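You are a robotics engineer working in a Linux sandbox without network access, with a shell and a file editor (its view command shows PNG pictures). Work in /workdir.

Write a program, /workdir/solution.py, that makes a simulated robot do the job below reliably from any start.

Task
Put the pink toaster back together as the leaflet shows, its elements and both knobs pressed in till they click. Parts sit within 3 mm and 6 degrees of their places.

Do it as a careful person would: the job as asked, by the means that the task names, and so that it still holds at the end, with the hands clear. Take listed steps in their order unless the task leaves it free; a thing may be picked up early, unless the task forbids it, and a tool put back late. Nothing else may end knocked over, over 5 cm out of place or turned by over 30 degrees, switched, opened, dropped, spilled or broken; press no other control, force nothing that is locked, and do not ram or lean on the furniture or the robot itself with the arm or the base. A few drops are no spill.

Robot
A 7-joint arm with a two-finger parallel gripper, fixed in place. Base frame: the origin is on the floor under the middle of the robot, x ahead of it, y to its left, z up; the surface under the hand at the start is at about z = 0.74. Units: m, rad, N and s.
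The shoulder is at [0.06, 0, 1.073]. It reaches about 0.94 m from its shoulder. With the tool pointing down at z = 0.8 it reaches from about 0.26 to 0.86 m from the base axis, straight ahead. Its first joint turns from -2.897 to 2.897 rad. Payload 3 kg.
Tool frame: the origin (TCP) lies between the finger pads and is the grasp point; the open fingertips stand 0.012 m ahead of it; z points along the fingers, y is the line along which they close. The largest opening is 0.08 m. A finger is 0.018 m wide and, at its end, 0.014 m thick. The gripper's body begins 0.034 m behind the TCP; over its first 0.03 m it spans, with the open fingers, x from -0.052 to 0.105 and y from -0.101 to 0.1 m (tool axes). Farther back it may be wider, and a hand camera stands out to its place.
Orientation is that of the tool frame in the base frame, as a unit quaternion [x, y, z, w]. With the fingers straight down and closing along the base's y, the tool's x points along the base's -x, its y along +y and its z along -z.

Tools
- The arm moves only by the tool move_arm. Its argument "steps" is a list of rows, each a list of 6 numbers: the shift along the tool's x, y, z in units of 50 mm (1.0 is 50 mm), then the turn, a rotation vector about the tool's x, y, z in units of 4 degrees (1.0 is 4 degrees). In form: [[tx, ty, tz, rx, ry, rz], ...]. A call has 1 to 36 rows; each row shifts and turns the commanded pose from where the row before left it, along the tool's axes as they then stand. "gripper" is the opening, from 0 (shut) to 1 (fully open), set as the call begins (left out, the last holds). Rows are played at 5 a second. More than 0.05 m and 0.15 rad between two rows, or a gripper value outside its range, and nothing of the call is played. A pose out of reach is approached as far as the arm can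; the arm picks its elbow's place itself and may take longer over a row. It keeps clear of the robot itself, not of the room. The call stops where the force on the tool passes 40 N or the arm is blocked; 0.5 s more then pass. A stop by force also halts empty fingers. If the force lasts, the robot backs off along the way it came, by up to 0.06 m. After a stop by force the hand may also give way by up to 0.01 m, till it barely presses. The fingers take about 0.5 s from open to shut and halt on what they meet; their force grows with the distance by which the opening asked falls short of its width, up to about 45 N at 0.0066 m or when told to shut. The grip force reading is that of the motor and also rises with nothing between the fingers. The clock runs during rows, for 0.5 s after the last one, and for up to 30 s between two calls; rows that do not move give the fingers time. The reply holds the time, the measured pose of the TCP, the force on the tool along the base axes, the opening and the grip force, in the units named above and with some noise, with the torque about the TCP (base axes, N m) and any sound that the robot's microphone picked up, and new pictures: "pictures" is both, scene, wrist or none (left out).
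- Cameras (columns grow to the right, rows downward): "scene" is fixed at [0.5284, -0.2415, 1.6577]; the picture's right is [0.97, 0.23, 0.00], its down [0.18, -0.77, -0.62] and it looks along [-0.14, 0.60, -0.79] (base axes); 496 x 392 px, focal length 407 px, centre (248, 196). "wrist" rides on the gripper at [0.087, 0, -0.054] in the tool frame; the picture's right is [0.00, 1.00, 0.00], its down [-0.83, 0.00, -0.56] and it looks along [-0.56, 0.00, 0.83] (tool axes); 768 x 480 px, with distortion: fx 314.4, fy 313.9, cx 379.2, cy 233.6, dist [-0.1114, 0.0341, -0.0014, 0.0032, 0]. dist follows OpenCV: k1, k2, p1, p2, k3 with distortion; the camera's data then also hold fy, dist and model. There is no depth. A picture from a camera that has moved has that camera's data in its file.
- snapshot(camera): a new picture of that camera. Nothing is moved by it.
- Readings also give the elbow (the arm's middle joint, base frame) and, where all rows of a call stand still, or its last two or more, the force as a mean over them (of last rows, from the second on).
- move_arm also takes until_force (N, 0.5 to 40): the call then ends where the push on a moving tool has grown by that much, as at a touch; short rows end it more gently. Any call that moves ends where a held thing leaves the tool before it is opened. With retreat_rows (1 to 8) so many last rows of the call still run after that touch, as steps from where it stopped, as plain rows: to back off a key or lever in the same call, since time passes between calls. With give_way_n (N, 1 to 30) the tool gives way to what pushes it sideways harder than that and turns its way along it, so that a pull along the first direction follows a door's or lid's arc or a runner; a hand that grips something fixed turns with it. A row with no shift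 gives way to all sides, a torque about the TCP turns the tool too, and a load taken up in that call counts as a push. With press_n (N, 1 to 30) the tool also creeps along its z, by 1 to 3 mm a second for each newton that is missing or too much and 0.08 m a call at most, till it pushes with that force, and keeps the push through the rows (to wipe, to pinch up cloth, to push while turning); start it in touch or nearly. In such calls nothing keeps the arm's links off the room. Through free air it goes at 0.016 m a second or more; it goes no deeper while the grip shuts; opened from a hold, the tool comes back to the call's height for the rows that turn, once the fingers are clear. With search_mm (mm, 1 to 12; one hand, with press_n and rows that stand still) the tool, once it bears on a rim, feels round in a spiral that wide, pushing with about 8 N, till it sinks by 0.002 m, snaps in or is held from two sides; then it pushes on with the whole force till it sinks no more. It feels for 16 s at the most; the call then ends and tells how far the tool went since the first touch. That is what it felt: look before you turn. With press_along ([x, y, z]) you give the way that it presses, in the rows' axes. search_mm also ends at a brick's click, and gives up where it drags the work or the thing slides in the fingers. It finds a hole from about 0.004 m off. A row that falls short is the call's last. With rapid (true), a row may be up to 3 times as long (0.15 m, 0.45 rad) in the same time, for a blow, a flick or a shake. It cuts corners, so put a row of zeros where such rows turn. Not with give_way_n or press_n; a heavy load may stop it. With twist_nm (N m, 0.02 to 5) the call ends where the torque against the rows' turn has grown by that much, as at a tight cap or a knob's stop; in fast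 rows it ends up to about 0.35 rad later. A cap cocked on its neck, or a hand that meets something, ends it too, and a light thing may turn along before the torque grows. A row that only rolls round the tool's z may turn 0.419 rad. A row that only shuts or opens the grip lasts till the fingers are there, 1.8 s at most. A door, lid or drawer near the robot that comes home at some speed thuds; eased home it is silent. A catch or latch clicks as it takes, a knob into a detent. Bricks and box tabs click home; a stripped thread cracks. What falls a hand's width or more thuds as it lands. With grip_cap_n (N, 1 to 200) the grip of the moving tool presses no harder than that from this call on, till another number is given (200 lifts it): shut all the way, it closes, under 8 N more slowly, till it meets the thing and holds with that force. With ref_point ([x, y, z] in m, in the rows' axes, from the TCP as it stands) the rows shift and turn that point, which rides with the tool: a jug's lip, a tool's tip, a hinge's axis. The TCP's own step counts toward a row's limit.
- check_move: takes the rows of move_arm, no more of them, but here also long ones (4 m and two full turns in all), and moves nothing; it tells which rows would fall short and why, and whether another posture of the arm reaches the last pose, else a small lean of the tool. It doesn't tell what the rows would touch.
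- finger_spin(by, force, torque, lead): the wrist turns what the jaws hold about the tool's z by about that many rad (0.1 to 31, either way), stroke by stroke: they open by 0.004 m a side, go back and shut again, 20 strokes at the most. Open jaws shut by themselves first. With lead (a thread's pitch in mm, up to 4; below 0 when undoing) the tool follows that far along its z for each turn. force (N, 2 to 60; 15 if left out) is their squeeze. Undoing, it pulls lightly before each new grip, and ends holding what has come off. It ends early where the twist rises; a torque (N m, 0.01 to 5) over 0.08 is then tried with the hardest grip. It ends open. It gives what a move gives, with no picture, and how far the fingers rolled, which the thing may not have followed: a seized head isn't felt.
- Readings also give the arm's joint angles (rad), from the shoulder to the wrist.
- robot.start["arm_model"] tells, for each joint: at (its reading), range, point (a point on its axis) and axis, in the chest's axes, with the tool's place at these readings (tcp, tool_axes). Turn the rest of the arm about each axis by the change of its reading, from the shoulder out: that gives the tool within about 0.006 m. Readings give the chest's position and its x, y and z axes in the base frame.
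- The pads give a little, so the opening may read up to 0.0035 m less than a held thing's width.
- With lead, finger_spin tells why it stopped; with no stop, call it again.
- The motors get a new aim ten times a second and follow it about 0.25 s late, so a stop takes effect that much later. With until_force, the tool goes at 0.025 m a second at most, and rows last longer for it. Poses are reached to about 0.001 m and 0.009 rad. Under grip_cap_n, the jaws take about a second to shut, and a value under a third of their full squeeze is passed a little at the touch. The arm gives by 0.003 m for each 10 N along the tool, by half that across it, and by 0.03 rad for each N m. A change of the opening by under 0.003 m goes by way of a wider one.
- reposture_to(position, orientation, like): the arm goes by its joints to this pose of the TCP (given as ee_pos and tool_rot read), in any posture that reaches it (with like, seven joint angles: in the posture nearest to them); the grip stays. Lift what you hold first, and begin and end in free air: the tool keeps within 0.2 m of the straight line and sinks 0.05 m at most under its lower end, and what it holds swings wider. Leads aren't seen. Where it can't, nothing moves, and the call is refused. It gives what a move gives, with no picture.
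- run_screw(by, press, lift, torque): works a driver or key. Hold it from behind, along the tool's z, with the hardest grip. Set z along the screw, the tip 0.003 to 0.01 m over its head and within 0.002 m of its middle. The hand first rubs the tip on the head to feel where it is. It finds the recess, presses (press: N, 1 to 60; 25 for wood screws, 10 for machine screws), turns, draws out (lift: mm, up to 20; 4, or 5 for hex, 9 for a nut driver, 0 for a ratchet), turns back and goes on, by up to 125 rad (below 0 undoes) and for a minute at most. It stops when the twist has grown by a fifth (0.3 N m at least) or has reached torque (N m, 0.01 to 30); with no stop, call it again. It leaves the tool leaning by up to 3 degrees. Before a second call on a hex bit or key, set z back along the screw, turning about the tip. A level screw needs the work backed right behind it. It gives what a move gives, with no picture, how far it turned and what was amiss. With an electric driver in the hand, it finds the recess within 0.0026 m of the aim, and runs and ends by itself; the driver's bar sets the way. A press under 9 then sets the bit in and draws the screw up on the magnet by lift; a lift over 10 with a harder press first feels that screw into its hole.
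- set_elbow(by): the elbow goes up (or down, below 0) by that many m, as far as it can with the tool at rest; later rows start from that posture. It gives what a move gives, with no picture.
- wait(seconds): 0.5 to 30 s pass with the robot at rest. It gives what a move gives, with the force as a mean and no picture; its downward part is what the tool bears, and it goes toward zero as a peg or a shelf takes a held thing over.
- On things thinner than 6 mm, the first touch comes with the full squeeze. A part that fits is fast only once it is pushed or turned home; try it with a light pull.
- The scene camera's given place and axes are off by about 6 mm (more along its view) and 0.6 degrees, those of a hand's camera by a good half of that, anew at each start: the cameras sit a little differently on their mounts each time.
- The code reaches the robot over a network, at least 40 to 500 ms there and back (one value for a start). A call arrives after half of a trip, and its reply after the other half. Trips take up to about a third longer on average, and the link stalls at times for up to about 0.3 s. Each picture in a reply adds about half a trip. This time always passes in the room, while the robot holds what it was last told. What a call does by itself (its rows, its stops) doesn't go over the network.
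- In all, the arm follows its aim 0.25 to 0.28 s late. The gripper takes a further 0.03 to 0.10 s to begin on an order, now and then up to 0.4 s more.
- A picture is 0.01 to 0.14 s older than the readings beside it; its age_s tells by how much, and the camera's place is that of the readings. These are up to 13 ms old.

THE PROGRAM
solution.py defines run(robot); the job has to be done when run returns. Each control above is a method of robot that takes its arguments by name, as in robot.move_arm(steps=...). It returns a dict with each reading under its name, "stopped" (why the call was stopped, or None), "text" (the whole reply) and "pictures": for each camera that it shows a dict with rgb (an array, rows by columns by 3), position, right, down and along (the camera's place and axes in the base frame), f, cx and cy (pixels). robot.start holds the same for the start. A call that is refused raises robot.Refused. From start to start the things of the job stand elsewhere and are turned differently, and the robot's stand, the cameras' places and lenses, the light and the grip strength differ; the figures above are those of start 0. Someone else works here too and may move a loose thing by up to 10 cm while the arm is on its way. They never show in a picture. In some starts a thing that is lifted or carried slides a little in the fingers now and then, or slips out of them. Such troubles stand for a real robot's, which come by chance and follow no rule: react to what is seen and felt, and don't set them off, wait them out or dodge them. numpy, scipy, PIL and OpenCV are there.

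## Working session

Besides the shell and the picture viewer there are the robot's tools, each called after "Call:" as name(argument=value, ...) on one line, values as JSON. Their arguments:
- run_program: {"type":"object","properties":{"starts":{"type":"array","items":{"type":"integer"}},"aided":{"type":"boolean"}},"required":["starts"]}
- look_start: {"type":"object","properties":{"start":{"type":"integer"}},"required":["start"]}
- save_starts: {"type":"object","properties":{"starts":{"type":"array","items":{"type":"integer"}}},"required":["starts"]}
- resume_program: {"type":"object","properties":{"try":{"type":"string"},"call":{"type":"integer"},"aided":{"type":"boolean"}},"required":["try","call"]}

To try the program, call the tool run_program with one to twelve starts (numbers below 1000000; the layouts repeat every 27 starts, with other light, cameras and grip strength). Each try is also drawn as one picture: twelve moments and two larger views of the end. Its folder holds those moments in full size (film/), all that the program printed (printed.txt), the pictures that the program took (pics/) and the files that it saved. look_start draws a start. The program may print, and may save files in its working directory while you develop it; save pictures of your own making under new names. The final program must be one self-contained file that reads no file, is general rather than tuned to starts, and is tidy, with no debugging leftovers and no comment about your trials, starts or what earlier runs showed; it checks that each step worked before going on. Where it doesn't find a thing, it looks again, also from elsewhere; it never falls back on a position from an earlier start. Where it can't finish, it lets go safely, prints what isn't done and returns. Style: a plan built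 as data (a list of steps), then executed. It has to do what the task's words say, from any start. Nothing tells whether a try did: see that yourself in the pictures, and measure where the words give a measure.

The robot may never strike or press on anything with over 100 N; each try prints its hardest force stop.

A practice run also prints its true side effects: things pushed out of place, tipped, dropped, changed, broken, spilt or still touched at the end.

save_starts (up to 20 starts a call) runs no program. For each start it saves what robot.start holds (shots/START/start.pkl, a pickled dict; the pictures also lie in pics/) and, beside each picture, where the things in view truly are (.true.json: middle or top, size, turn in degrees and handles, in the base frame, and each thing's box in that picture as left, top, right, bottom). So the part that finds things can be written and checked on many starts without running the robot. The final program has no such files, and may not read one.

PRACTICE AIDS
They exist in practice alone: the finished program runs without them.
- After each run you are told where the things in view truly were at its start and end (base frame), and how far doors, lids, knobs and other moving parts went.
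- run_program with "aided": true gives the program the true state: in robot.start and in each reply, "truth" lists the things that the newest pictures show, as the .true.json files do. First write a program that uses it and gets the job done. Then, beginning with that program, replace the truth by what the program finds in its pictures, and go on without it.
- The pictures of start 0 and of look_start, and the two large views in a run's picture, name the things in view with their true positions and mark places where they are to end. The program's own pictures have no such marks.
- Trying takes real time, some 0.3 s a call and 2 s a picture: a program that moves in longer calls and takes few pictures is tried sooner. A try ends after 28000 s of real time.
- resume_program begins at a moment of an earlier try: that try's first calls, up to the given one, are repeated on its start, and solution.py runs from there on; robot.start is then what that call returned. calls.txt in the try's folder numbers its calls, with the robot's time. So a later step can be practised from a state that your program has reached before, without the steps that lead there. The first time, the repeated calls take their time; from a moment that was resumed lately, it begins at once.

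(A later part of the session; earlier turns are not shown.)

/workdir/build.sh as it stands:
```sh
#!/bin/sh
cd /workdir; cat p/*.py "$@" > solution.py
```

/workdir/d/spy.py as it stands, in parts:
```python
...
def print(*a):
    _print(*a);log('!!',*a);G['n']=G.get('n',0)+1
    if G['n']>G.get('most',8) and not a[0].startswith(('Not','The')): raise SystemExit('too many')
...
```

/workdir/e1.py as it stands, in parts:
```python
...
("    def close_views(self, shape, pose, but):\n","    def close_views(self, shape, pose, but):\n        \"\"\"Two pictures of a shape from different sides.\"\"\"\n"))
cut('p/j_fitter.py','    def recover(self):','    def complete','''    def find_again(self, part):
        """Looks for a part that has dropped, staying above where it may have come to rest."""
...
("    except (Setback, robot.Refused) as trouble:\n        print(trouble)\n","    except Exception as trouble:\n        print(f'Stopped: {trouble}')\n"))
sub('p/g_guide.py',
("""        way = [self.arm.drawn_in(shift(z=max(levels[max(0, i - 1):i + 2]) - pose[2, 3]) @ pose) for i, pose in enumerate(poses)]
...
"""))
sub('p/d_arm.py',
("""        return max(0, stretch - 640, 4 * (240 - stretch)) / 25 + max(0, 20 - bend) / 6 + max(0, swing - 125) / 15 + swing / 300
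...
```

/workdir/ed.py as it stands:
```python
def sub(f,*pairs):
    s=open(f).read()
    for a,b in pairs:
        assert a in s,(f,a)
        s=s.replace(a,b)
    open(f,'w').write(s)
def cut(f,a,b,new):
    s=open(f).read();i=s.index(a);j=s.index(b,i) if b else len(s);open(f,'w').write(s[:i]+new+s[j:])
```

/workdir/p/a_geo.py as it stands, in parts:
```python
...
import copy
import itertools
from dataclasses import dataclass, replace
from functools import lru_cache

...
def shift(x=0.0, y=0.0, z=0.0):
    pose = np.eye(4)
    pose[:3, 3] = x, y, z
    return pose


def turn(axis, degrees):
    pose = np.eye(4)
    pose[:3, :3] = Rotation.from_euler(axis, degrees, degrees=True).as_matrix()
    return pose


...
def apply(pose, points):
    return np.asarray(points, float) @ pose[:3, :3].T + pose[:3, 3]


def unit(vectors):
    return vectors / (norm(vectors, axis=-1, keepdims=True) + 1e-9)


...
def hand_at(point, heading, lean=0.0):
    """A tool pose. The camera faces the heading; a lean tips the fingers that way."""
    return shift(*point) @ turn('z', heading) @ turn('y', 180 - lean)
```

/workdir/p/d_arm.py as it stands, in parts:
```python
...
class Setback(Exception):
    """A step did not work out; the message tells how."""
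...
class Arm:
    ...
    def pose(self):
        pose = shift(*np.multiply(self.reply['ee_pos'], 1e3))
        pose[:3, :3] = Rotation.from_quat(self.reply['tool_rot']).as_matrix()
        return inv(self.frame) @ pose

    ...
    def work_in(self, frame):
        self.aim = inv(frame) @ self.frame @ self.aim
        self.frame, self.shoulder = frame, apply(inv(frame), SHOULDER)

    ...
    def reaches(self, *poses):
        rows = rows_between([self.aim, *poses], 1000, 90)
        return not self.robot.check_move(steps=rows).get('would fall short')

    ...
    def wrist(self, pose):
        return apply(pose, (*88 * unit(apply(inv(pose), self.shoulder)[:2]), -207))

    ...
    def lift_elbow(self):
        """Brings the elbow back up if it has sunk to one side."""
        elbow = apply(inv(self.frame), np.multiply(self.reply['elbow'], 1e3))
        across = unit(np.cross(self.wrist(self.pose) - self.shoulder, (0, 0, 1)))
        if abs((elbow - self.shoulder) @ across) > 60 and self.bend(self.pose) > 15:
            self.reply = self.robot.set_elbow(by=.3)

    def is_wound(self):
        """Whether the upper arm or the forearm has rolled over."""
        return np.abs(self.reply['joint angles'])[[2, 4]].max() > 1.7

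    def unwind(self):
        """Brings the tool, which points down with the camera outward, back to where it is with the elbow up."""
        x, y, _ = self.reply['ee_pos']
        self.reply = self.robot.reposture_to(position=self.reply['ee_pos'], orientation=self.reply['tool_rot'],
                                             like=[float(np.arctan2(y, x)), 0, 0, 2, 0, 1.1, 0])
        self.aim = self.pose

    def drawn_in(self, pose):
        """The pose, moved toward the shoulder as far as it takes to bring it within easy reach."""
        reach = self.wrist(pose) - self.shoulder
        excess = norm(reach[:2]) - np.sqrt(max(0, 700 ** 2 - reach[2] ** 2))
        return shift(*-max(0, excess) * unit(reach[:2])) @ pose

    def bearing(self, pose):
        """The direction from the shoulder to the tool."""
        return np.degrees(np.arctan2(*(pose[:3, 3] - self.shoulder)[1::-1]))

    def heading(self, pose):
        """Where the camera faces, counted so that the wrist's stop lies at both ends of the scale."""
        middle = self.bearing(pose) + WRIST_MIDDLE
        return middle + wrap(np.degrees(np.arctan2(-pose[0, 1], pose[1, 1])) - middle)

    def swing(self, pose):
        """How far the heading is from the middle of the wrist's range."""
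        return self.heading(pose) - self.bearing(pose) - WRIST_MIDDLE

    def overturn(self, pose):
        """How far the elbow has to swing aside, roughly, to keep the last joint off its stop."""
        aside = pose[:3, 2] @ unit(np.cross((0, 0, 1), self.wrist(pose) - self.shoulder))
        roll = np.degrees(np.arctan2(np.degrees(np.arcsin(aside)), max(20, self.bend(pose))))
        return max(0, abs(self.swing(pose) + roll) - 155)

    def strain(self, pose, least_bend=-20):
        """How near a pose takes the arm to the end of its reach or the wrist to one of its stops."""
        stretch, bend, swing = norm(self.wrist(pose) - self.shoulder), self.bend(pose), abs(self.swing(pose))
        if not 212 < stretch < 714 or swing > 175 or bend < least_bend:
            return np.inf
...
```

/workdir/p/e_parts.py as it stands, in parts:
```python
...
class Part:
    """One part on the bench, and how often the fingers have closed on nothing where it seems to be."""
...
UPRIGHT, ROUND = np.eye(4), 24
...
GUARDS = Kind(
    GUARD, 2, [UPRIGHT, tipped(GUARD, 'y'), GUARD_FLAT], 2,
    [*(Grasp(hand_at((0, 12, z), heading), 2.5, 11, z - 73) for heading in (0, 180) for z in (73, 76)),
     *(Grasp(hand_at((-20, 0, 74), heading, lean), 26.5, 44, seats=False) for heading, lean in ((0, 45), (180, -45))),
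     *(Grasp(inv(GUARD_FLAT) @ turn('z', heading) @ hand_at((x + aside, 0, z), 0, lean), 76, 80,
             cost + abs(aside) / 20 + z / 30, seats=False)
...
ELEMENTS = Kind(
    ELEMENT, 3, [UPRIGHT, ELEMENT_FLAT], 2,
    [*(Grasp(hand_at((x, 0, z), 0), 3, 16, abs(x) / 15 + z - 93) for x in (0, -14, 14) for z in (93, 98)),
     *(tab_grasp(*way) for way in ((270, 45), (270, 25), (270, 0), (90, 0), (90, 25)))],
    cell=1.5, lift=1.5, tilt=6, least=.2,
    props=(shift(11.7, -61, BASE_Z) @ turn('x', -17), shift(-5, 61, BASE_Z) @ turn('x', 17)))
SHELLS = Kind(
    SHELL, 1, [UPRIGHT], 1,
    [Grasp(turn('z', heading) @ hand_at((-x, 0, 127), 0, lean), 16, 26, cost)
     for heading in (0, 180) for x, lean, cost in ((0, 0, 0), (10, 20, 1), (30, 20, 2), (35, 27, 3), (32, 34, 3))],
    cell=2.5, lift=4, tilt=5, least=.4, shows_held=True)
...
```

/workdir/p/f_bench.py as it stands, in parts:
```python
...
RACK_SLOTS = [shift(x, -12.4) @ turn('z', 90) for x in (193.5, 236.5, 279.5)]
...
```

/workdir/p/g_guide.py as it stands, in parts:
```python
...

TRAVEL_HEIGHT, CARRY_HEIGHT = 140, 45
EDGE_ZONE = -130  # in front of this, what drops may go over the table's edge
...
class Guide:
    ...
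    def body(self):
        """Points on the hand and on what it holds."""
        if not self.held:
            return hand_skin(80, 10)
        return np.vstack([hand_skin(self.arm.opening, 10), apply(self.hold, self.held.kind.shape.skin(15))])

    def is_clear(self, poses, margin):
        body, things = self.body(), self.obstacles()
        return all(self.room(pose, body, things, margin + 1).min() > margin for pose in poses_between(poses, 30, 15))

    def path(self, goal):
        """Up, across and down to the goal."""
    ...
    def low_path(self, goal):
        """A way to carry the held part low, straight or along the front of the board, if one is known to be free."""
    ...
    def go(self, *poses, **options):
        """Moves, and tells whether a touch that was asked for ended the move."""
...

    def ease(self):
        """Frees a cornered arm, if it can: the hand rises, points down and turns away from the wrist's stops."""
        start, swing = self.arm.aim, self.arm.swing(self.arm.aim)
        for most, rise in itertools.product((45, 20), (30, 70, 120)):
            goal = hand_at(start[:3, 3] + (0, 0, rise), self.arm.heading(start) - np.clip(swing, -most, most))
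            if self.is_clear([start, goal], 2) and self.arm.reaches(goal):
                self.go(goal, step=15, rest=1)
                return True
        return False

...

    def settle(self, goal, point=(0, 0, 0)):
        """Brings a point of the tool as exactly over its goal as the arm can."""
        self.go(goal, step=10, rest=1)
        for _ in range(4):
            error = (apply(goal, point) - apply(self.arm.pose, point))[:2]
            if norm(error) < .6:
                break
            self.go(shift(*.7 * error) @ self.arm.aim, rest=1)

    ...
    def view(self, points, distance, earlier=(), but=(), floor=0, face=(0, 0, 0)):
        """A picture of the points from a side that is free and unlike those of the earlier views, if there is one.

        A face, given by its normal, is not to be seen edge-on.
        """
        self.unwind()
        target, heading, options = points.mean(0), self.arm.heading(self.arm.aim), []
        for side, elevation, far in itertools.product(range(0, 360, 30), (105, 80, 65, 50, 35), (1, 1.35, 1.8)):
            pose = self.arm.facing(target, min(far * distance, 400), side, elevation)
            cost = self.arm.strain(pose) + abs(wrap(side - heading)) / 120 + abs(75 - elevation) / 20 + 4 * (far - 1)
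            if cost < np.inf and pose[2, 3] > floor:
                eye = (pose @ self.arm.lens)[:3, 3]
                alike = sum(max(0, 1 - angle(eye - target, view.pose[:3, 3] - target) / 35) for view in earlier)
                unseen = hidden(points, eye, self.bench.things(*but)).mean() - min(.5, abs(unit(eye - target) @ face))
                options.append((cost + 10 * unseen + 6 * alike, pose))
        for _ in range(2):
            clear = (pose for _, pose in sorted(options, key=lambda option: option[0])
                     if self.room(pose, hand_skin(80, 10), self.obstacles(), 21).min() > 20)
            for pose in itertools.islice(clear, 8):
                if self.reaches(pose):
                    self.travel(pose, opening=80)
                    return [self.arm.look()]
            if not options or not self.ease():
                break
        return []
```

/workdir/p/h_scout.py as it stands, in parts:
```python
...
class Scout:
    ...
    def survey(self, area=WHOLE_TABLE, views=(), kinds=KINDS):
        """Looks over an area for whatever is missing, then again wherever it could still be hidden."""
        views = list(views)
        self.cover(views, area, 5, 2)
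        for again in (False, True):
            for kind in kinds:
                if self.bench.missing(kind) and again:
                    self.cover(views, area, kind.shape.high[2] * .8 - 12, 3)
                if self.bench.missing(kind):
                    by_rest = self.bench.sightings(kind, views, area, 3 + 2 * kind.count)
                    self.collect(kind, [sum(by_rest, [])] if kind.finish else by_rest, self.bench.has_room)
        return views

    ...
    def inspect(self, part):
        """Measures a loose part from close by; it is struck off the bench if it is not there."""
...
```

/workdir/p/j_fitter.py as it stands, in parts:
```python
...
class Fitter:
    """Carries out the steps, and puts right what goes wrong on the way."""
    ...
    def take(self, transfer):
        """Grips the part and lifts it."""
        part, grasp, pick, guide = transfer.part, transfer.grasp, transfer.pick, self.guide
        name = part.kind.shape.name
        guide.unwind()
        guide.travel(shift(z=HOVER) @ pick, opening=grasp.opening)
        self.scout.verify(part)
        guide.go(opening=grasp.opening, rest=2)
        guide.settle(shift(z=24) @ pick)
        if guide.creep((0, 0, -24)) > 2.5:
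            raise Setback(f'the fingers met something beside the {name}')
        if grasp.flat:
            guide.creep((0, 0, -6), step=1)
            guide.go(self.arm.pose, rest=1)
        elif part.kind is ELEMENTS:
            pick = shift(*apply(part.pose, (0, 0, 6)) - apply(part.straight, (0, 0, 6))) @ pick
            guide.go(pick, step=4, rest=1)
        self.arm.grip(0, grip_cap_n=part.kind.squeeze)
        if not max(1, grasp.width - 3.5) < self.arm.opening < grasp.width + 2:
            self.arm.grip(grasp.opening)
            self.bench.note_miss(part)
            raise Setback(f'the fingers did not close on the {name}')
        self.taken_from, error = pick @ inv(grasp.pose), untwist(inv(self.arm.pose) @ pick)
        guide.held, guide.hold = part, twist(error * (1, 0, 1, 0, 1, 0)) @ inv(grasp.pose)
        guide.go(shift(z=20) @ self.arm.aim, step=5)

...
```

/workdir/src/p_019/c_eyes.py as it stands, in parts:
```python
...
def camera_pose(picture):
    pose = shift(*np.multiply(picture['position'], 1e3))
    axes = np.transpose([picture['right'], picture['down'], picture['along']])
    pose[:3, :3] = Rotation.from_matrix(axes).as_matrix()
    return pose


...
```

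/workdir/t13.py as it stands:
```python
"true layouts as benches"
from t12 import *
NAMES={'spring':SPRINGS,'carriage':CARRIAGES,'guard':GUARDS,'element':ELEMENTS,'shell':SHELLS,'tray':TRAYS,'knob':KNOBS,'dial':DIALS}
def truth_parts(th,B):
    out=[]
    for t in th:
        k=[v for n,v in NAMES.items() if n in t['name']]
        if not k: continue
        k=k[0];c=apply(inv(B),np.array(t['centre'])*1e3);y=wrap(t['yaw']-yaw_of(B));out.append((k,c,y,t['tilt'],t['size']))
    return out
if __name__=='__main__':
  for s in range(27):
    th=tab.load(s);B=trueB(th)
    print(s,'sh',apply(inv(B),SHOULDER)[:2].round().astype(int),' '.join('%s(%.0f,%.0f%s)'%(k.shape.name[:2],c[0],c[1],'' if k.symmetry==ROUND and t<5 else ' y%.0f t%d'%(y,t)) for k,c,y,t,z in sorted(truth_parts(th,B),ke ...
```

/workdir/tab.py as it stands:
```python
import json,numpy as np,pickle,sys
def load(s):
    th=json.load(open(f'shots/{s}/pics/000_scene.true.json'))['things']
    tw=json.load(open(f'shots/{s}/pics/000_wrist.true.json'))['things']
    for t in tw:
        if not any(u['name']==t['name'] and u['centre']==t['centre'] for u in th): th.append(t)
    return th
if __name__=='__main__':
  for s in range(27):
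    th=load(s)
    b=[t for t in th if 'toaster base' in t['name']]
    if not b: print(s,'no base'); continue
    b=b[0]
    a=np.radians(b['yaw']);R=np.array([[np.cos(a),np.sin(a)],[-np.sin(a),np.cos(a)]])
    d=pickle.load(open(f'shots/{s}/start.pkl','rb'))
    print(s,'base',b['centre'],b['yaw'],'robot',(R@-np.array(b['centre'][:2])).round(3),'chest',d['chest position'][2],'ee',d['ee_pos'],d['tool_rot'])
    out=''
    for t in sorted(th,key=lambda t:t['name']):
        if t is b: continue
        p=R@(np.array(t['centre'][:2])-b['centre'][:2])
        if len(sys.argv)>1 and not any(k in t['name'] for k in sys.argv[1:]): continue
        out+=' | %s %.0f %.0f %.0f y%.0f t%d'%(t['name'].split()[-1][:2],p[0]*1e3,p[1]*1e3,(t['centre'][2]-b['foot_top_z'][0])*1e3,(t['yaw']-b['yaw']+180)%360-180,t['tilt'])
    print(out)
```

```bash
cd /workdir && python - <<'E'
from ed import *
sub('p/a_geo.py',('import itertools\n','import itertools\nfrom contextlib import suppress\n'))
cut('p/d_arm.py','    def is_wound(self):','    def drawn_in(','''    def is_wound(self):
        """Whether the first joint is near its stop, or the upper arm or the forearm has rolled over."""
        return (np.abs(self.reply['joint angles'])[[0, 2, 4]] > (2.65, 1.7, 1.7)).any()

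    def reposture(self, pose):
        """Goes by the joints to a pose that points down with the camera outward, ending with the elbow up."""
        position, axes = (self.frame @ pose)[:3, 3] / 1e3, Rotation.from_matrix((self.frame @ pose)[:3, :3])
        self.reply = self.robot.reposture_to(position=position.tolist(), orientation=axes.as_quat().tolist(),
                                             like=[float(np.arctan2(position[1], position[0])), 0, 0, 2, 0, 1.1, 0])
        self.aim = self.pose

''')
cut('p/g_guide.py','    def ease(self):','    def settle(','''    def unwind(self):
        """Gives the arm its plain posture again, high above the bench or from as near to there as it gets."""
        home = hand_at((*(self.arm.shoulder[:2] - 450 * unit(self.arm.shoulder[:2])), 0), self.arm.bearing(UPRIGHT))
        home = shift(z=FREE_HEIGHT - apply(home, self.body())[:, 2].min()) @ home
        with suppress(OutOfReach):
            self.go(*self.path(home), rest=2)
        if not self.is_clear([self.arm.aim], 20):
            raise Setback('the arm is cornered')
        self.arm.reposture(home)

    def keep_plain(self):
        if self.arm.is_wound():
            self.unwind()

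    def ease(self):
        """Frees a cornered arm: the hand rises, points down and turns from the wrist's stops, or else it unwinds."""
        start, swing = self.arm.aim, self.arm.swing(self.arm.aim)
        for most, rise in itertools.product((45, 20), (30, 70, 120)):
            goal = hand_at(start[:3, 3] + (0, 0, rise), self.arm.heading(start) - np.clip(swing, -most, most))
            if self.is_clear([start, goal], 2) and self.arm.reaches(goal):
                self.go(goal, step=15, rest=1)
                self.keep_plain()
                return
        self.unwind()

    def travel(self, goal, **options):
        """Goes to the goal by a clear way; where the arm falls short, once more by the high one."""
        try:
            self.go(*(self.held and self.low_path(goal) or self.path(goal)), rest=2, **options)
        except OutOfReach:
            self.ease()
            self.arm.lift_elbow()
            self.go(*self.path(goal), rest=2, **options)
        self.arm.lift_elbow()

''')
sub('p/g_guide.py',('TRAVEL_HEIGHT, CARRY_HEIGHT = 140, 45','FREE_HEIGHT, TRAVEL_HEIGHT, CARRY_HEIGHT = 290, 140, 45'),
('''        self.unwind()
        target, heading''','''        self.keep_plain()
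        target, heading'''),
('''        for _ in range(2):
            clear = (pose''','''        for again in (False, True):
            if again and options:
                self.ease()
            clear = (pose'''),
('''            if not options or not self.ease():
                break
''',''))
sub('p/j_fitter.py',('guide.unwind()','guide.keep_plain()'))
E
cat > d/x4.py <<'E'


def run(robot):
    np.set_printoptions(suppress=True,precision=2)
    r=robot.snapshot(camera='wrist')
    import types
    class R:
        start=dict(robot.start,pictures=r['pictures']);Refused=robot.Refused
        def __getattr__(s,n):
            def call(**k):
                out=getattr(robot,n)(**k)
                if 'joint angles' in out and n!='check_move': print(n,out['time_s'],np.round(out['joint angles'],1),out['ee_pos'],out['stopped'])
                return out
            return call
    f=Fitter(R());f.arm.work_in(shift(312.9,502.6,751.6)@turn('z',-45))
    f.bench.parts=[Part(SHELLS,shift(-312,6)),*(Part(ELEMENTS,s) for s in RACK_SLOTS),Part(GUARDS,shift(121,-153))]
    print(f.arm.pose[:3,3],f.scout.inspect(f.bench.parts[-1]),f.bench.parts[-1].middle)
E
./build.sh d/x4.py; awk 'length>120' p/*.py; sed -n '/def view/,$p' p/g_guide.py | tail -14
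```

```text
                eye = (pose @ self.arm.lens)[:3, 3]
                alike = sum(max(0, 1 - angle(eye - target, view.pose[:3, 3] - target) / 35) for view in earlier)
                unseen = hidden(points, eye, self.bench.things(*but)).mean() - min(.5, abs(unit(eye - target) @ face))
                options.append((cost + 10 * unseen + 6 * alike, pose))
        for again in (False, True):
            if again and options:
                self.ease()
            clear = (pose for _, pose in sorted(options, key=lambda option: option[0])
                     if self.room(pose, hand_skin(80, 10), self.obstacles(), 21).min() > 20)
            for pose in itertools.islice(clear, 8):
                if self.reaches(pose):
                    self.travel(pose, opening=80)
                    return [self.arm.look()]
        return []
```

Call:
resume_program(try="030_start579", call=309)

```text
start 579: the program ran to its end; ended at 479 s after 9 calls; force stops 0; side effects: none; picture: runs/032_start579/film.png
truly, at the start (base frame, m): copper spring middle [0.159, 0.588, 0.767], turned 147.0 degrees; copper spring middle [0.191, 0.604, 0.767], turned -71.0 degrees; bread carriage middle [0.429, 0.172, 0.773], turned -45.0 degrees; wire guard middle [0.548, 0.251, 0.79], turned 45.0 degrees; wire guard middle [0.577, 0.058, 0.753], turned 35.0 degrees; pink toaster shell middle [0.098, 0.727, 0.817], turned -45.0 degrees; crumb tray middle [-0.015, 0.645, 0.762], turned 45.0 degrees; heating element middle [0.44, 0.359, 0.801], turned 45.0 degrees; heating element middle [0.47, 0.329, 0.801], turned 45.0 degrees; heating element middle [0.501, 0.298, 0.801], turned 45.0 degrees; red lever knob middle [0.168, 0.405, 0.762], turned -55.0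 degrees; cream dial middle [0.091, 0.481, 0.761], turned -136.0 degrees; toaster base middle [0.309, 0.497, 0.81], turned -45.0 degrees; toaster parts board middle [0.274, 0.45, 0.754], turned -45.0 degrees
truly, at the end (base frame, m): copper spring middle [0.371, 0.416, 0.805], turned -127.0 degrees; copper spring middle [0.4, 0.445, 0.805], turned -35.0 degrees; bread carriage middle [0.358, 0.457, 0.832], turned -45.0 degrees; wire guard middle [0.34, 0.506, 0.82], turned 135.0 degrees; wire guard middle [0.29, 0.308, 0.79], turned -45.0 degrees; pink toaster shell middle [0.098, 0.727, 0.817], turned -45.0 degrees; crumb tray middle [-0.015, 0.645, 0.762], turned 45.0 degrees; heating element middle [0.438, 0.361, 0.801], turned 45.0 degrees; heating element middle [0.469, 0.33, 0.801], turned 45.0 degrees; heating element middle [0.499, 0.3, 0.801], turned 45.0 degrees; red lever knob middle [0.168, 0.405, 0.762], turned -55.0 degrees; cream dial middle [0.091, 0.481, 0.761], turned -136.0 degrees; toaster parts board middle [0.274, 0.45, 0.754], turned -45.0 degrees; toaster base middle [0.309, 0.497, 0.81], turned -45.0 degrees; toaster leaflet middle [0.672, 0.41, 0.873], turned -45.0 degrees
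move_arm 467.5 [ 2.9  0.8 -1.9  2.4  0.8  1.3 -0.4] [0.2696, 0.3865, 1.0285] None
reposture_to 472.5 [ 1.  -0.3  0.1  2.4  0.   1.  -0. ] [0.2619, 0.4019, 1.0541] None
move_arm 474.8 [ 1.  -0.   0.   2.4 -0.1  1.1 -0.2] [0.2954, 0.3243, 0.9346] None
move_arm 478.4 [ 1.  -0.2 -0.2  2.8  0.1  0.6 -1.7] [0.3309, 0.269, 0.9243] None
[  51.55 -112.5   276.9 ] True [ 122.63 -153.     34.98]
```

```bash
cd /workdir && ./build.sh && cp -r p src/p_033 && python -c "import ast;ast.parse(open('solution.py').read())" && OMP_NUM_THREADS=1 python t17.py 2 | cut -c1-200; md5sum solution.py
```

```text
2 4s 
10e8e6d060eac8bc099699349733d977  solution.py
```

Call:
run_program(starts=[606,575,580,584,567,568])

```text
start 606: the program ran to its end; ended at 926 s after 599 calls; force stops 0; side effects: none; picture: runs/033_start606/film.png
truly, at the start (base frame, m): copper spring middle [0.159, 0.588, 0.767], turned 147.0 degrees; copper spring middle [0.191, 0.604, 0.767], turned -71.0 degrees; bread carriage middle [0.429, 0.172, 0.773], turned -45.0 degrees; wire guard middle [0.548, 0.251, 0.79], turned 45.0 degrees; wire guard middle [0.577, 0.058, 0.753], turned 35.0 degrees; pink toaster shell middle [0.098, 0.727, 0.817], turned -45.0 degrees; crumb tray middle [-0.015, 0.645, 0.762], turned 45.0 degrees; heating element middle [0.44, 0.359, 0.801], turned 45.0 degrees; heating element middle [0.47, 0.329, 0.801], turned 45.0 degrees; heating element middle [0.501, 0.298, 0.801], turned 45.0 degrees; red lever knob middle [0.168, 0.405, 0.762], turned -55.0 degrees; cream dial middle [0.091, 0.481, 0.761], turned -136.0 degrees; toaster base middle [0.309, 0.497, 0.81], turned -45.0 degrees; toaster parts board middle [0.274, 0.45, 0.754], turned -45.0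 degrees
truly, at the end (base frame, m): bread carriage middle [0.358, 0.458, 0.832], turned -45.0 degrees; wire guard middle [0.34, 0.507, 0.82], turned 135.0 degrees; wire guard middle [0.31, 0.477, 0.82], turned 135.0 degrees; pink toaster shell middle [0.331, 0.486, 0.847], turned -45.0 degrees; crumb tray middle [0.315, 0.472, 0.77], turned -45.0 degrees; heating element middle [0.322, 0.494, 0.832], turned 135.0 degrees; heating element middle [0.352, 0.524, 0.832], turned 135.0 degrees; heating element middle [0.292, 0.465, 0.832], turned 135.0 degrees; red lever knob middle [0.423, 0.393, 0.847], turned -104.0 degrees; cream dial middle [0.22, 0.565, 0.791], turned -77.0 degrees; toaster base middle [0.309, 0.497, 0.81], turned -45.0 degrees; toaster parts board middle [0.274, 0.45, 0.754], turned -45.0 degrees; toaster leaflet middle [0.672, 0.41, 0.873], turned -45.0 degrees
truly, parts that move: top dresser drawer slides from 0 (shut) to 475 (open) mm: 0 at the start, 0 to 0 on the way, 0 at the end
back spring: the spring is not where it was
The toaster is together.

start 575: the program ran to its end; ended at 842 s after 535 calls; force stops 0; side effects: none; picture: runs/033_start575/film.png
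truly, at the start (base frame, m): copper spring middle [0.463, 0.447, 0.767], turned 168.0 degrees; copper spring middle [0.4, 0.335, 0.767], turned -82.0 degrees; bread carriage middle [0.425, -0.032, 0.773], turned -90.0 degrees; wire guard middle [0.565, -0.06, 0.79], turned 0.0 degrees; wire guard middle [0.539, -0.223, 0.753], turned 166.0 degrees; pink toaster shell middle [0.583, 0.595, 0.817], turned -90.0 degrees; crumb tray middle [0.445, 0.617, 0.762], turned 0.0 degrees; heating element middle [0.565, 0.093, 0.801], turned 0.0 degrees; heating element middle [0.565, 0.05, 0.801], turned 0.0 degrees; heating element middle [0.565, 0.007, 0.801], turned 0.0 degrees; red lever knob middle [0.403, 0.208, 0.762], turned 149.0 degrees; cream dial middle [0.408, 0.437, 0.761], turned -85.0 degrees; toaster parts board middle [0.512, 0.275, 0.754], turned -90.0 degrees; toaster base middle [0.57, 0.283, 0.81], turned -90.0 degrees
truly, at the end (base frame, m): bread carriage middle [0.577, 0.22, 0.832], turned -90.0 degrees; wire guard middle [0.597, 0.268, 0.82], turned 90.0 degrees; pink toaster shell middle [0.576, 0.259, 0.847], turned -90.0 degrees; crumb tray middle [0.556, 0.26, 0.77], turned -90.0 degrees; heating element middle [0.577, 0.272, 0.832], turned 90.0 degrees; heating element middle [0.619, 0.272, 0.832], turned 90.0 degrees; red lever knob middle [0.577, 0.129, 0.847], turned 88.0 degrees; cream dial middle [0.555, 0.394, 0.791], turned -25.0 degrees; toaster base middle [0.57, 0.282, 0.81], turned -90.0 degrees; toaster parts board middle [0.512, 0.275, 0.754], turned -90.0 degrees
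truly, parts that move: top dresser drawer slides from 0 (shut) to 475 (open) mm: 0 at the start, 0 to 0 on the way, 0 at the end
The toaster is together.

start 580: the program ran to its end; ended at 1225 s after 723 calls; force stops 0; side effects: none; picture: runs/033_start580/film.png
truly, at the start (base frame, m): copper spring middle [0.424, 0.155, 0.767], turned -33.0 degrees; copper spring middle [0.47, 0.398, 0.767], turned -113.0 degrees; bread carriage middle [0.475, -0.082, 0.773], turned -90.0 degrees; wire guard middle [0.635, -0.277, 0.753], turned 169.0 degrees; wire guard middle [0.615, -0.18, 0.79], turned 0.0 degrees; pink toaster shell middle [0.633, 0.545, 0.817], turned -90.0 degrees; crumb tray middle [0.495, 0.567, 0.762], turned 0.0 degrees; heating element middle [0.615, 0.043, 0.801], turned 0.0 degrees; heating element middle [0.615, 0.0, 0.801], turned 0.0 degrees; heating element middle [0.615, -0.043, 0.801], turned 0.0 degrees; red lever knob middle [0.429, 0.315, 0.762], turned 13.0 degrees; cream dial middle [0.426, 0.252, 0.761], turned 79.0 degrees; toaster parts board middle [0.562, 0.225, 0.754], turned -90.0 degrees; toaster base middle [0.62, 0.233, 0.81], turned -90.0 degrees; toaster leaflet middle [0.815, -0.085, 0.873], turned -90.0 degrees
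truly, at the end (base frame, m): bread carriage middle [0.627, 0.17, 0.832], turned -90.0 degrees; wire guard middle [0.606, 0.218, 0.82], turned 90.0 degrees; wire guard middle [0.648, 0.218, 0.82], turned 90.0 degrees; pink toaster shell middle [0.627, 0.209, 0.847], turned -90.0 degrees; crumb tray middle [0.606, 0.211, 0.77], turned -90.0 degrees; heating element middle [0.627, 0.222, 0.832], turned 90.0 degrees; heating element middle [0.669, 0.222, 0.832], turned 90.0 degrees; heating element middle [0.585, 0.222, 0.832], turned 90.0 degrees; red lever knob middle [0.627, 0.078, 0.847], turned -47.0 degrees; toaster base middle [0.62, 0.232, 0.81], turned -90.0 degrees; toaster parts board middle [0.562, 0.225, 0.754], turned -90.0 degrees; toaster leaflet middle [0.815, -0.085, 0.873], turned -90.0 degrees
truly, parts that move: top dresser drawer slides from 0 (shut) to 475 (open) mm: 0 at the start, 0 to 0 on the way, 0 at the end
back guard: the guard slipped out of the fingers
middle element: the element slipped out of the fingers
back element: the element slipped out of the fingers
The toaster is together.

start 584: the program ran to its end; ended at 942 s after 525 calls; force stops 0; side effects: none; picture: runs/033_start584/film.png
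truly, at the start (base frame, m): copper spring middle [0.155, 0.445, 0.767], turned -59.0 degrees; copper spring middle [0.194, 0.57, 0.767], turned 112.0 degrees; bread carriage middle [0.429, 0.101, 0.773], turned -45.0 degrees; wire guard middle [0.548, 0.18, 0.79], turned 45.0 degrees; wire guard middle [0.598, 0.131, 0.79], turned 45.0 degrees; pink toaster shell middle [0.098, 0.656, 0.817], turned -45.0 degrees; crumb tray middle [-0.015, 0.574, 0.762], turned 45.0 degrees; heating element middle [0.44, 0.288, 0.801], turned 45.0 degrees; heating element middle [0.47, 0.258, 0.801], turned 45.0 degrees; heating element middle [0.501, 0.227, 0.801], turned 45.0 degrees; red lever knob middle [0.141, 0.34, 0.762], turned -58.0 degrees; cream dial middle [0.029, 0.455, 0.761], turned -116.0 degrees; toaster base middle [0.309, 0.426, 0.81], turned -45.0 degrees; toaster parts board middle [0.274, 0.38, 0.754], turned -45.0 degrees
truly, at the end (base frame, m): bread carriage middle [0.359, 0.387, 0.832], turned -45.0 degrees; wire guard middle [0.339, 0.436, 0.82], turned 135.0 degrees; wire guard middle [0.31, 0.406, 0.82], turned 135.0 degrees; pink toaster shell middle [0.33, 0.415, 0.847], turned -45.0 degrees; crumb tray middle [0.315, 0.4, 0.77], turned -45.0 degrees; heating element middle [0.322, 0.424, 0.832], turned 135.0 degrees; heating element middle [0.352, 0.453, 0.832], turned 135.0 degrees; heating element middle [0.292, 0.394, 0.832], turned 135.0 degrees; red lever knob middle [0.423, 0.322, 0.847], turned 136.0 degrees; toaster base middle [0.309, 0.426, 0.81], turned -45.0 degrees; toaster parts board middle [0.274, 0.38, 0.754], turned -45.0 degrees; toaster leaflet middle [0.672, 0.339, 0.873], turned -45.0 degrees
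The toaster is together.

start 567: the program ran to its end; ended at 1018 s after 572 calls; force stops 0; side effects: none; picture: runs/033_start567/film.png
truly, at the start (base frame, m): copper spring middle [0.284, 0.753, 0.755], turned 110.0 degrees; copper spring middle [0.214, 0.562, 0.767], turned 152.0 degrees; bread carriage middle [0.5, 0.172, 0.773], turned -45.0 degrees; wire guard middle [0.619, 0.251, 0.79], turned 45.0 degrees; wire guard middle [0.727, 0.146, 0.778], turned 78.0 degrees; pink toaster shell middle [0.168, 0.727, 0.817], turned -45.0 degrees; crumb tray middle [0.055, 0.645, 0.762], turned 45.0 degrees; heating element middle [0.511, 0.359, 0.801], turned 45.0 degrees; heating element middle [0.541, 0.329, 0.801], turned 45.0 degrees; heating element middle [0.572, 0.298, 0.801], turned 45.0 degrees; red lever knob middle [0.331, 0.705, 0.753], turned -19.0 degrees; cream dial middle [0.212, 0.411, 0.761], turned 27.0 degrees; toaster parts board middle [0.344, 0.45, 0.754], turned -45.0 degrees; toaster base middle [0.38, 0.497, 0.81], turned -45.0 degrees
truly, at the end (base frame, m): bread carriage middle [0.429, 0.457, 0.832], turned -45.0 degrees; wire guard middle [0.411, 0.506, 0.82], turned 135.0 degrees; wire guard middle [0.381, 0.476, 0.82], turned 135.0 degrees; pink toaster shell middle [0.402, 0.486, 0.847], turned -45.0 degrees; crumb tray middle [0.386, 0.471, 0.77], turned -45.0 degrees; heating element middle [0.393, 0.494, 0.832], turned 135.0 degrees; heating element middle [0.422, 0.524, 0.832], turned 135.0 degrees; heating element middle [0.363, 0.464, 0.832], turned 135.0 degrees; red lever knob middle [0.494, 0.393, 0.847], turned -26.0 degrees; cream dial middle [0.291, 0.565, 0.791], turned 172.0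 degrees; toaster base middle [0.38, 0.497, 0.81], turned -45.0 degrees; toaster parts board middle [0.344, 0.45, 0.754], turned -45.0 degrees; toaster leaflet middle [0.742, 0.41, 0.873], turned -45.0 degrees
shell: the shell slipped out of the fingers
The toaster is together.

start 568: the program ran to its end; ended at 1323 s after 748 calls; force stops 0; side effects: none; picture: runs/033_start568/film.png
truly, at the start (base frame, m): copper spring middle [0.193, 0.846, 0.747], turned -47.0 degrees; copper spring middle [0.134, 0.513, 0.767], turned 160.0 degrees; bread carriage middle [0.429, 0.243, 0.773], turned -45.0 degrees; wire guard middle [0.548, 0.322, 0.79], turned 45.0 degrees; wire guard middle [0.669, 0.194, 0.753], turned -68.0 degrees; pink toaster shell middle [0.098, 0.798, 0.817], turned -45.0 degrees; crumb tray middle [-0.016, 0.716, 0.762], turned 45.0 degrees; heating element middle [0.44, 0.43, 0.801], turned 45.0 degrees; heating element middle [0.47, 0.399, 0.801], turned 45.0 degrees; heating element middle [0.501, 0.369, 0.801], turned 45.0 degrees; red lever knob middle [0.168, 0.459, 0.762], turned 179.0 degrees; cream dial middle [0.294, 0.731, 0.749], turned 36.0 degrees; toaster base middle [0.309, 0.567, 0.81], turned -45.0 degrees; toaster parts board middle [0.274, 0.521, 0.754], turned -45.0 degrees; toaster leaflet middle [0.672, 0.481, 0.873], turned -45.0 degrees
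truly, at the end (base frame, m): bread carriage middle [0.359, 0.528, 0.832], turned -45.0 degrees; wire guard middle [0.34, 0.577, 0.82], turned 135.0 degrees; wire guard middle [0.309, 0.547, 0.82], turned -45.0 degrees; pink toaster shell middle [0.329, 0.557, 0.847], turned -45.0 degrees; crumb tray middle [0.315, 0.542, 0.77], turned -45.0 degrees; heating element middle [0.322, 0.565, 0.832], turned 135.0 degrees; heating element middle [0.351, 0.595, 0.832], turned 135.0 degrees; red lever knob middle [0.423, 0.464, 0.847], turned 148.0 degrees; cream dial middle [0.22, 0.636, 0.791], turned 36.0 degrees; toaster base middle [0.309, 0.567, 0.81], turned -45.0 degrees; toaster parts board middle [0.274, 0.521, 0.754], turned -45.0 degrees
truly, parts that move: top dresser drawer slides from 0 (shut) to 475 (open) mm: 0 at the start, 0 to 0 on the way, 0 at the end; second dresser drawer slides from 0 (shut) to 475 (open) mm: 0 at the start, 0 to 0 on the way, 0 at the end
front spring: the spring is not where it was
The toaster is together.
```

```bash
cd /workdir; ls runs/033_start575/pics | wc -l; ls runs/033_start575/pics | tail -4; cat runs/033_start575/pics/$(ls runs/033_start575/pics | grep json | tail -1) | head -c 700; echo; ls runs/033_start575/film; sed -n 1,60p p/c_eyes.py; cat vw.py
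```

```text
184
560_wrist.json
560_wrist.png
582_wrist.json
582_wrist.png
{"position": [0.391, 0.2769, 1.1781], "right": [0.0027, 1.0, -0.005], "down": [0.9011, -0.0003, 0.4335], "along": [0.4336, -0.0057, -0.9011], "f": 314.4, "cx": 379.2, "cy": 233.6, "fy": 313.9, "dist": [-0.1114, 0.0341, -0.0014, 0.0032, 0], "model": "radial", "age_s": 0.048}
00_0s.png
01_29s.png
02_69s.png
03_121s.png
04_152s.png
05_212s.png
06_266s.png
07_377s.png
08_465s.png
09_582s.png
10_799s.png
11_842s.png


# ------------------------------------------------------------------ seeing

KNEE = .04  # the slope of log brightness, per pixel, at which an edge counts as half sure


def camera_pose(picture):
    pose = shift(*np.multiply(picture['position'], 1e3))
    axes = np.transpose([picture['right'], picture['down'], picture['along']])
    pose[:3, :3] = Rotation.from_matrix(axes).as_matrix()
    return pose


def sample(image, pixels):
    return cv2.remap(image, pixels.astype(np.float32), None, cv2.INTER_LINEAR)


def grey(image):
    return (image[..., 0] + image[..., 1] + image[..., 2]) / 3


def slopes(image):
    return [cv2.Scharr(image, -1, *order, scale=1 / 32) for order in ((1, 0), (0, 1))]


class View:
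    """A picture, freed of distortion, as log colour, with its camera's pose."""

    def __init__(self, picture, pose):
        self.pose = pose
        height, width = picture['rgb'].shape[:2]
        f, cx, cy = picture['f'], picture['cx'], picture['cy']
        lens = np.array([[f, 0, cx], [0, picture.get('fy', f), cy], [0, 0, 1.]])
        self.lens = np.array([[f, 0, cx + 40], [0, f, cy + 26], [0, 0, 1.]])
        u, v = cv2.initUndistortRectifyMap(lens, np.array(picture.get('dist', [0] * 5), float), None,
                                           self.lens, (width + 80, height + 52), cv2.CV_32FC1)
        flat = cv2.remap(picture['rgb'].astype(np.float32), u, v, cv2.INTER_CUBIC, borderMode=cv2.BORDER_REPLICATE)
        self.image = np.log(cv2.GaussianBlur(flat, (0, 0), .6).clip(0) + 20)
        self.grain = np.sqrt(cv2.cornerMinEigenVal(grey(self.image), 7).clip(0))
        self.usable = ((u > 2) & (u < width - 3) & (v > 2) & (v < height - 3)).astype(np.float32)

    @lru_cache(maxsize=8)
    def slopes(self):
        return slopes(self.image)

    def project(self, points):
        local = apply(inv(self.pose), points) @ self.lens.T
        return local[..., :2] / np.maximum(local[..., 2:], 1)

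    def sees(self, points):
        ahead = apply(inv(self.pose), points)[:, 2] > 15
        return ahead & (sample(self.usable, self.project(points)[None].clip(-9, 9999))[0] > .9)

    def without(self, things, margin, above=-np.inf):
        """The same view, with what the things cover marked as unusable, as far as they rise above a height."""
        view = copy.copy(self)
        view.usable = self.usable.copy()
        for shape, pose in things:
            for solid in shape.solids:
import pickle,numpy as np,sys,cv2
from PIL import Image
def L(n): return pickle.load(open(n if n.endswith('.pkl') else n+'.pkl','rb'))
def grid(ims,cols,out='v/a.png',flip=True):
    ims=[i[::-1,::-1] if flip else i for i in ims]
    h=max(i.shape[0] for i in ims);w=max(i.shape[1] for i in ims)
    rows=-(-len(ims)//cols);M=np.zeros((rows*h,cols*w,3),np.uint8)
    for k,i in enumerate(ims):
        if i.ndim==2: i=np.dstack([i]*3)
        M[k//cols*h:k//cols*h+i.shape[0],k%cols*w:k%cols*w+i.shape[1]]=i
    Image.fromarray(M).save(out)
def zoom(im,box,k): return cv2.resize(np.ascontiguousarray(im[box[1]:box[3],box[0]:box[2]]),None,fx=k,fy=k,interpolation=cv2.INTER_CUBIC)
```

```bash
cd /workdir && cat > chk.py <<'E'
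"chk.py RUN:START:x:y:yaw ... (x,y of the seated middle element) -> v/a.png: springs | before the shell | end"
from dv import *
from PIL import Image
def load(j):
    p=json.load(open(j));p['rgb']=np.array(Image.open(j[:-4]+'png').convert('RGB'));p['n']=os.path.basename(j)[:3];return p
def proj(p,pts):
    C=inv(camera_pose(p));l=apply(C,pts)
    if l[:,2].min()<20 or (abs(l[:,:2])/l[:,2:]).max()>1.6: return None
    K=np.array([[p['f'],0,p['cx']],[0,p['fy'],p['cy']],[0,0,1.]])
    return cv2.projectPoints(l,np.zeros(3),np.zeros(3),K,np.array(p['dist'],float))[0][:,0]
def inside(u): return 0 if u is None else ((u>0)&(u<(768,480))).all(1).mean()
def crop(p,u,w,h,txt):
    c=(u.min(0)+u.max(0))/2;k=min(w/(np.ptp(u[:,0])+20),h/(np.ptp(u[:,1])+20))
    im=cv2.warpAffine(p['rgb'],np.array([[-k,0,w/2+k*c[0]],[0,-k,h/2+k*c[1]]]),(w,h),flags=cv2.INTER_CUBIC)
    return cv2.putText(im,txt+' '+p['n'],(3,13),0,.45,(0,255,0),1)
rows=[]
for a in sys.argv[1:]:
    r,s,x,y,yaw=a.split(':');B=shift(float(x),float(y),752)@turn('z',float(yaw))@shift(-11.7)
    P=[load(j) for j in sorted(glob.glob(f'runs/{r}_start{s}/pics/*wrist.json'))]
    cube=lambda *b:apply(B,np.array(list(itertools.product(b[:2],b[2:4],b[4:]))))
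    def pink(p):
        u=proj(p,apply(B,[(x,y,128) for x in (-30,20,70) for y in (-47,47)]))
        if inside(u)<1: return None
        c=np.median(p['rgb'][u[:,1].astype(int),u[:,0].astype(int)].astype(float),0);return c
    tcp=lambda p:apply(inv(B)@camera_pose(p),(0,42,93.5))
    near=lambda p,t,d:norm((tcp(p)-t)[:2])<d
    k=max(i for i,p in enumerate(P) if near(p,(12,-42,0),22) and 140<tcp(p)[2]<185 and i>20)
    rods=cube(85,118,-45,45,36,95);mid=rods.mean(0)
    def rate(p):
        e=apply(inv(B),np.array(p['position'])*1e3)-(101,0,50);return -norm(e)/200-3*unit(e)[2] if inside(proj(p,rods))==1 else -99
    c=max(i for i,p in enumerate(P[:k]) if near(p,(102,0,0),30) and 115<tcp(p)[2]<150)
    p1=max(P[c+1:k-6],key=rate);body=cube(-70,125,-55,55,40,130);whole=cube(-140,175,-90,70,0,150)
    p2=max(P[k:k+4],key=lambda p:inside(proj(p,body)));u2=proj(p2,body)
    p3=[p for p in P if inside(proj(p,whole))>.7 and apply(inv(B),np.array(p['position'])*1e3)[2]>330][-1]
    rows.append(np.hstack([crop(p1,proj(p1,rods),260,230,s),crop(p2,u2.clip(0,(768,480)) if u2 is not None else np.array([[100,0],[668,480.]]),360,230,''),crop(p3,proj(p3,whole),400,230,'')]))
Image.fromarray(np.vstack(rows)).save('v/a.png')
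E
mkdir -p v; python chk.py 033:606:322:494:-45 033:575:577:272:-90 033:580:627:222:-90 033:584:322:424:-45 033:567:393:494:-45 033:568:322:565:-45
```

```text
Traceback (most recent call last):
  File "/workdir/chk.py", line 35, in <module>
    rows.append(np.hstack([crop(p1,proj(p1,rods),260,230,s),crop(p2,u2.clip(0,(768,480)) if u2 is not None else np.array([[100,0],[668,480.]]),360,230,''),crop(p3,proj(p3,whole),400,230,'')]))
                           ~~~~^^^^^^^^^^^^^^^^^^^^^^^^^^^^
  File "/workdir/chk.py", line 13, in crop
    c=(u.min(0)+u.max(0))/2;k=min(w/(np.ptp(u[:,0])+20),h/(np.ptp(u[:,1])+20))
       ^^^^^
AttributeError: 'NoneType' object has no attribute 'min'
```

View /workdir/v/a.png

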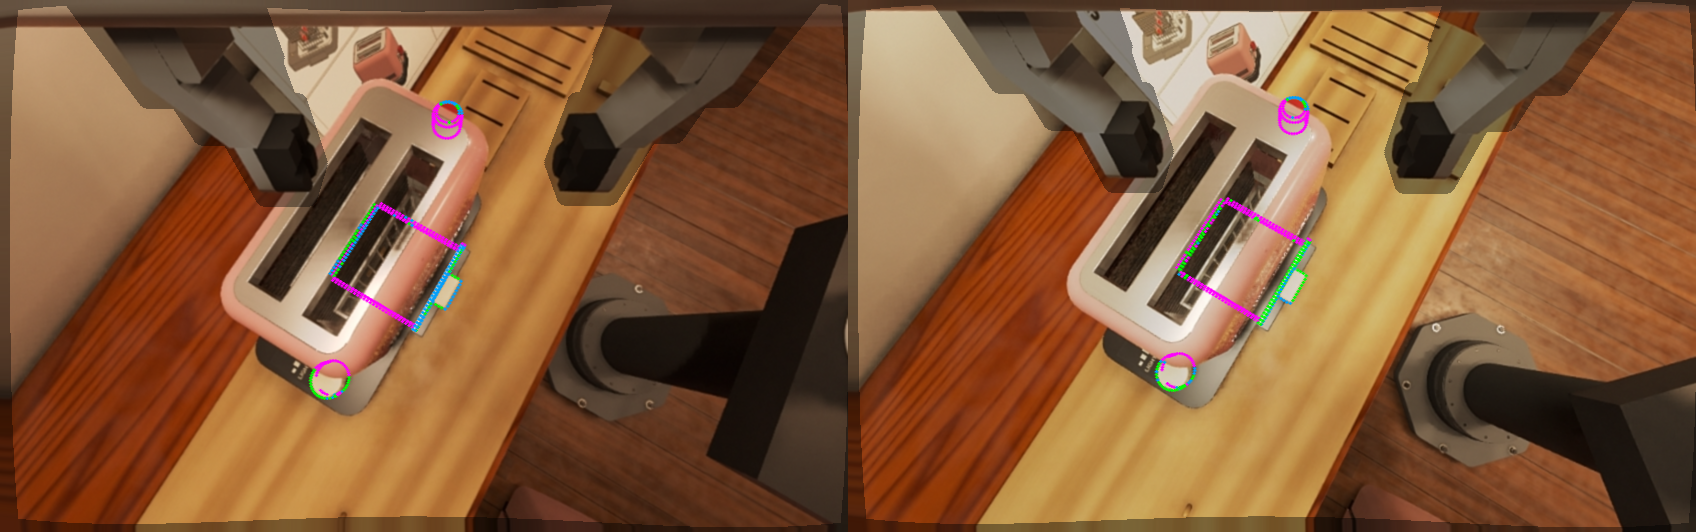

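```bash
cd /workdir && rm v/a.png && python - <<'E'
import sys;sys.argv=sys.argv[:1]
src=open('chk.py').read().split('rows=[]')[0];exec(src)
B=shift(577,272,752)@turn('z',-90)@shift(-11.7)
out=[]
for j in sorted(glob.glob('runs/033_start575/pics/*wrist.json'))[16:]:
    p=json.load(open(j));out.append(os.path.basename(j)[:3]+':%.0f,%.0f,%.0f'%tuple(apply(inv(B)@camera_pose(p),(0,42,93.5))))
print(' '.join(out))
E
```

```text
059:334,4,184 063:401,-11,172 069:-80,-177,96 073:-42,-161,101 077:-52,-176,73 097:104,21,128 101:-168,-111,104 106:-164,-118,103 110:-165,-113,72 129:102,-19,131 132:316,-143,194 137:400,-151,174 141:352,-169,73 150:101,-16,153 161:102,-17,132 167:342,6,184 170:392,-41,172 174:356,-12,118 183:14,34,165 196:16,32,142 200:492,-35,145 203:491,-47,144 211:502,-62,62 220:-64,-154,53 227:-66,-153,70 230:-57,-154,158 233:-13,-205,144 239:-62,-154,73 248:-49,-161,105 255:-47,-161,122 258:-50,-155,205 262:-20,-162,205 266:-10,-157,128 275:-57,-144,98 282:-58,-145,112 285:-56,-146,182 288:8,-126,173 295:-48,-164,118 302:15,-32,167 315:15,-32,141 320:177,-11,203 323:224,-68,189 327:183,-26,137 352:221,-12,206 355:266,-68,190 359:225,-10,137 380:262,-13,206 383:310,-69,190 387:270,-12,137 408:-213,4,266 412:-310,1,294 416:-303,6,172 423:33,-0,269 441:33,-1,194 444:51,-188,98 447:77,-170,103 450:77,-170,103 453:52,-187,99 458:75,-175,63 475:180,-174,60 478:156,-161,98 481:197,-165,101 486:-178,-183,101 489:-133,-180,102 492:-313,-142,159 496:-324,-109,160 500:-276,-131,63 521:22,-137,26 525:180,-147,99 530:197,-164,101 535:184,-171,64 553:-179,-170,103 556:-133,-156,102 560:-155,-166,64 582:7,-108,360
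```

```bash
cd /workdir && python - <<'E'
from ed import *
cut('chk.py','    def pink(p):',"Image.fromarray",'''    tcp=lambda p:apply(inv(B)@camera_pose(p),(0,42,93.5));eye=lambda p:apply(inv(B),np.array(p['position'])*1e3)
    at=lambda t,d,z0,z1:[i for i,p in enumerate(P) if i>12 and norm(tcp(p)[:2]-t)<d and z0<tcp(p)[2]<z1]
    rods=cube(85,118,-45,45,36,95);body=cube(-70,125,-55,55,40,130);whole=cube(-140,175,-90,70,0,150)
    g=at((15,-21),20,132,150)[-1];c=at((102,0),25,146,165)[-1];sp=[i for i in at((102,-21),14,110,142) if i<c][-1]
    sh=at((24,0),50,245,300)[-1];sh=min([i for i in at((24,0),50,245,300) if i>sh-3])
    def cr(p,pts,w,txt=''):
        u=proj(p,pts);return crop(p,u.clip(0,(768,480)) if u is not None else np.array([[150,0],[618,480.]]),w,220,txt)
    e=[i for i in range(g,sh) if 120<tcp(P[i])[2]<150][-1]
    p3=max(P[e+1:sh+1],key=lambda p:inside(proj(p,body))-.3*(p is P[sh]))
    p4=[p for p in P[sh+1:] if inside(proj(p,whole))>.7 and eye(p)[2]>300][-1]
    rows.append(np.hstack([cr(P[sp],rods,250,s),cr(P[g],body,280),cr(p3,body,300),cr(p4,whole,380)]))
''')
E
python chk.py 033:606:322:494:-45 033:575:577:272:-90 033:580:627:222:-90 033:584:322:424:-45 033:567:393:494:-45 033:568:322:565:-45 && ls -la v/a.png
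```

```text
-rw-r--r-- 1 agent agent 2408593 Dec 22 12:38 v/a.png
```

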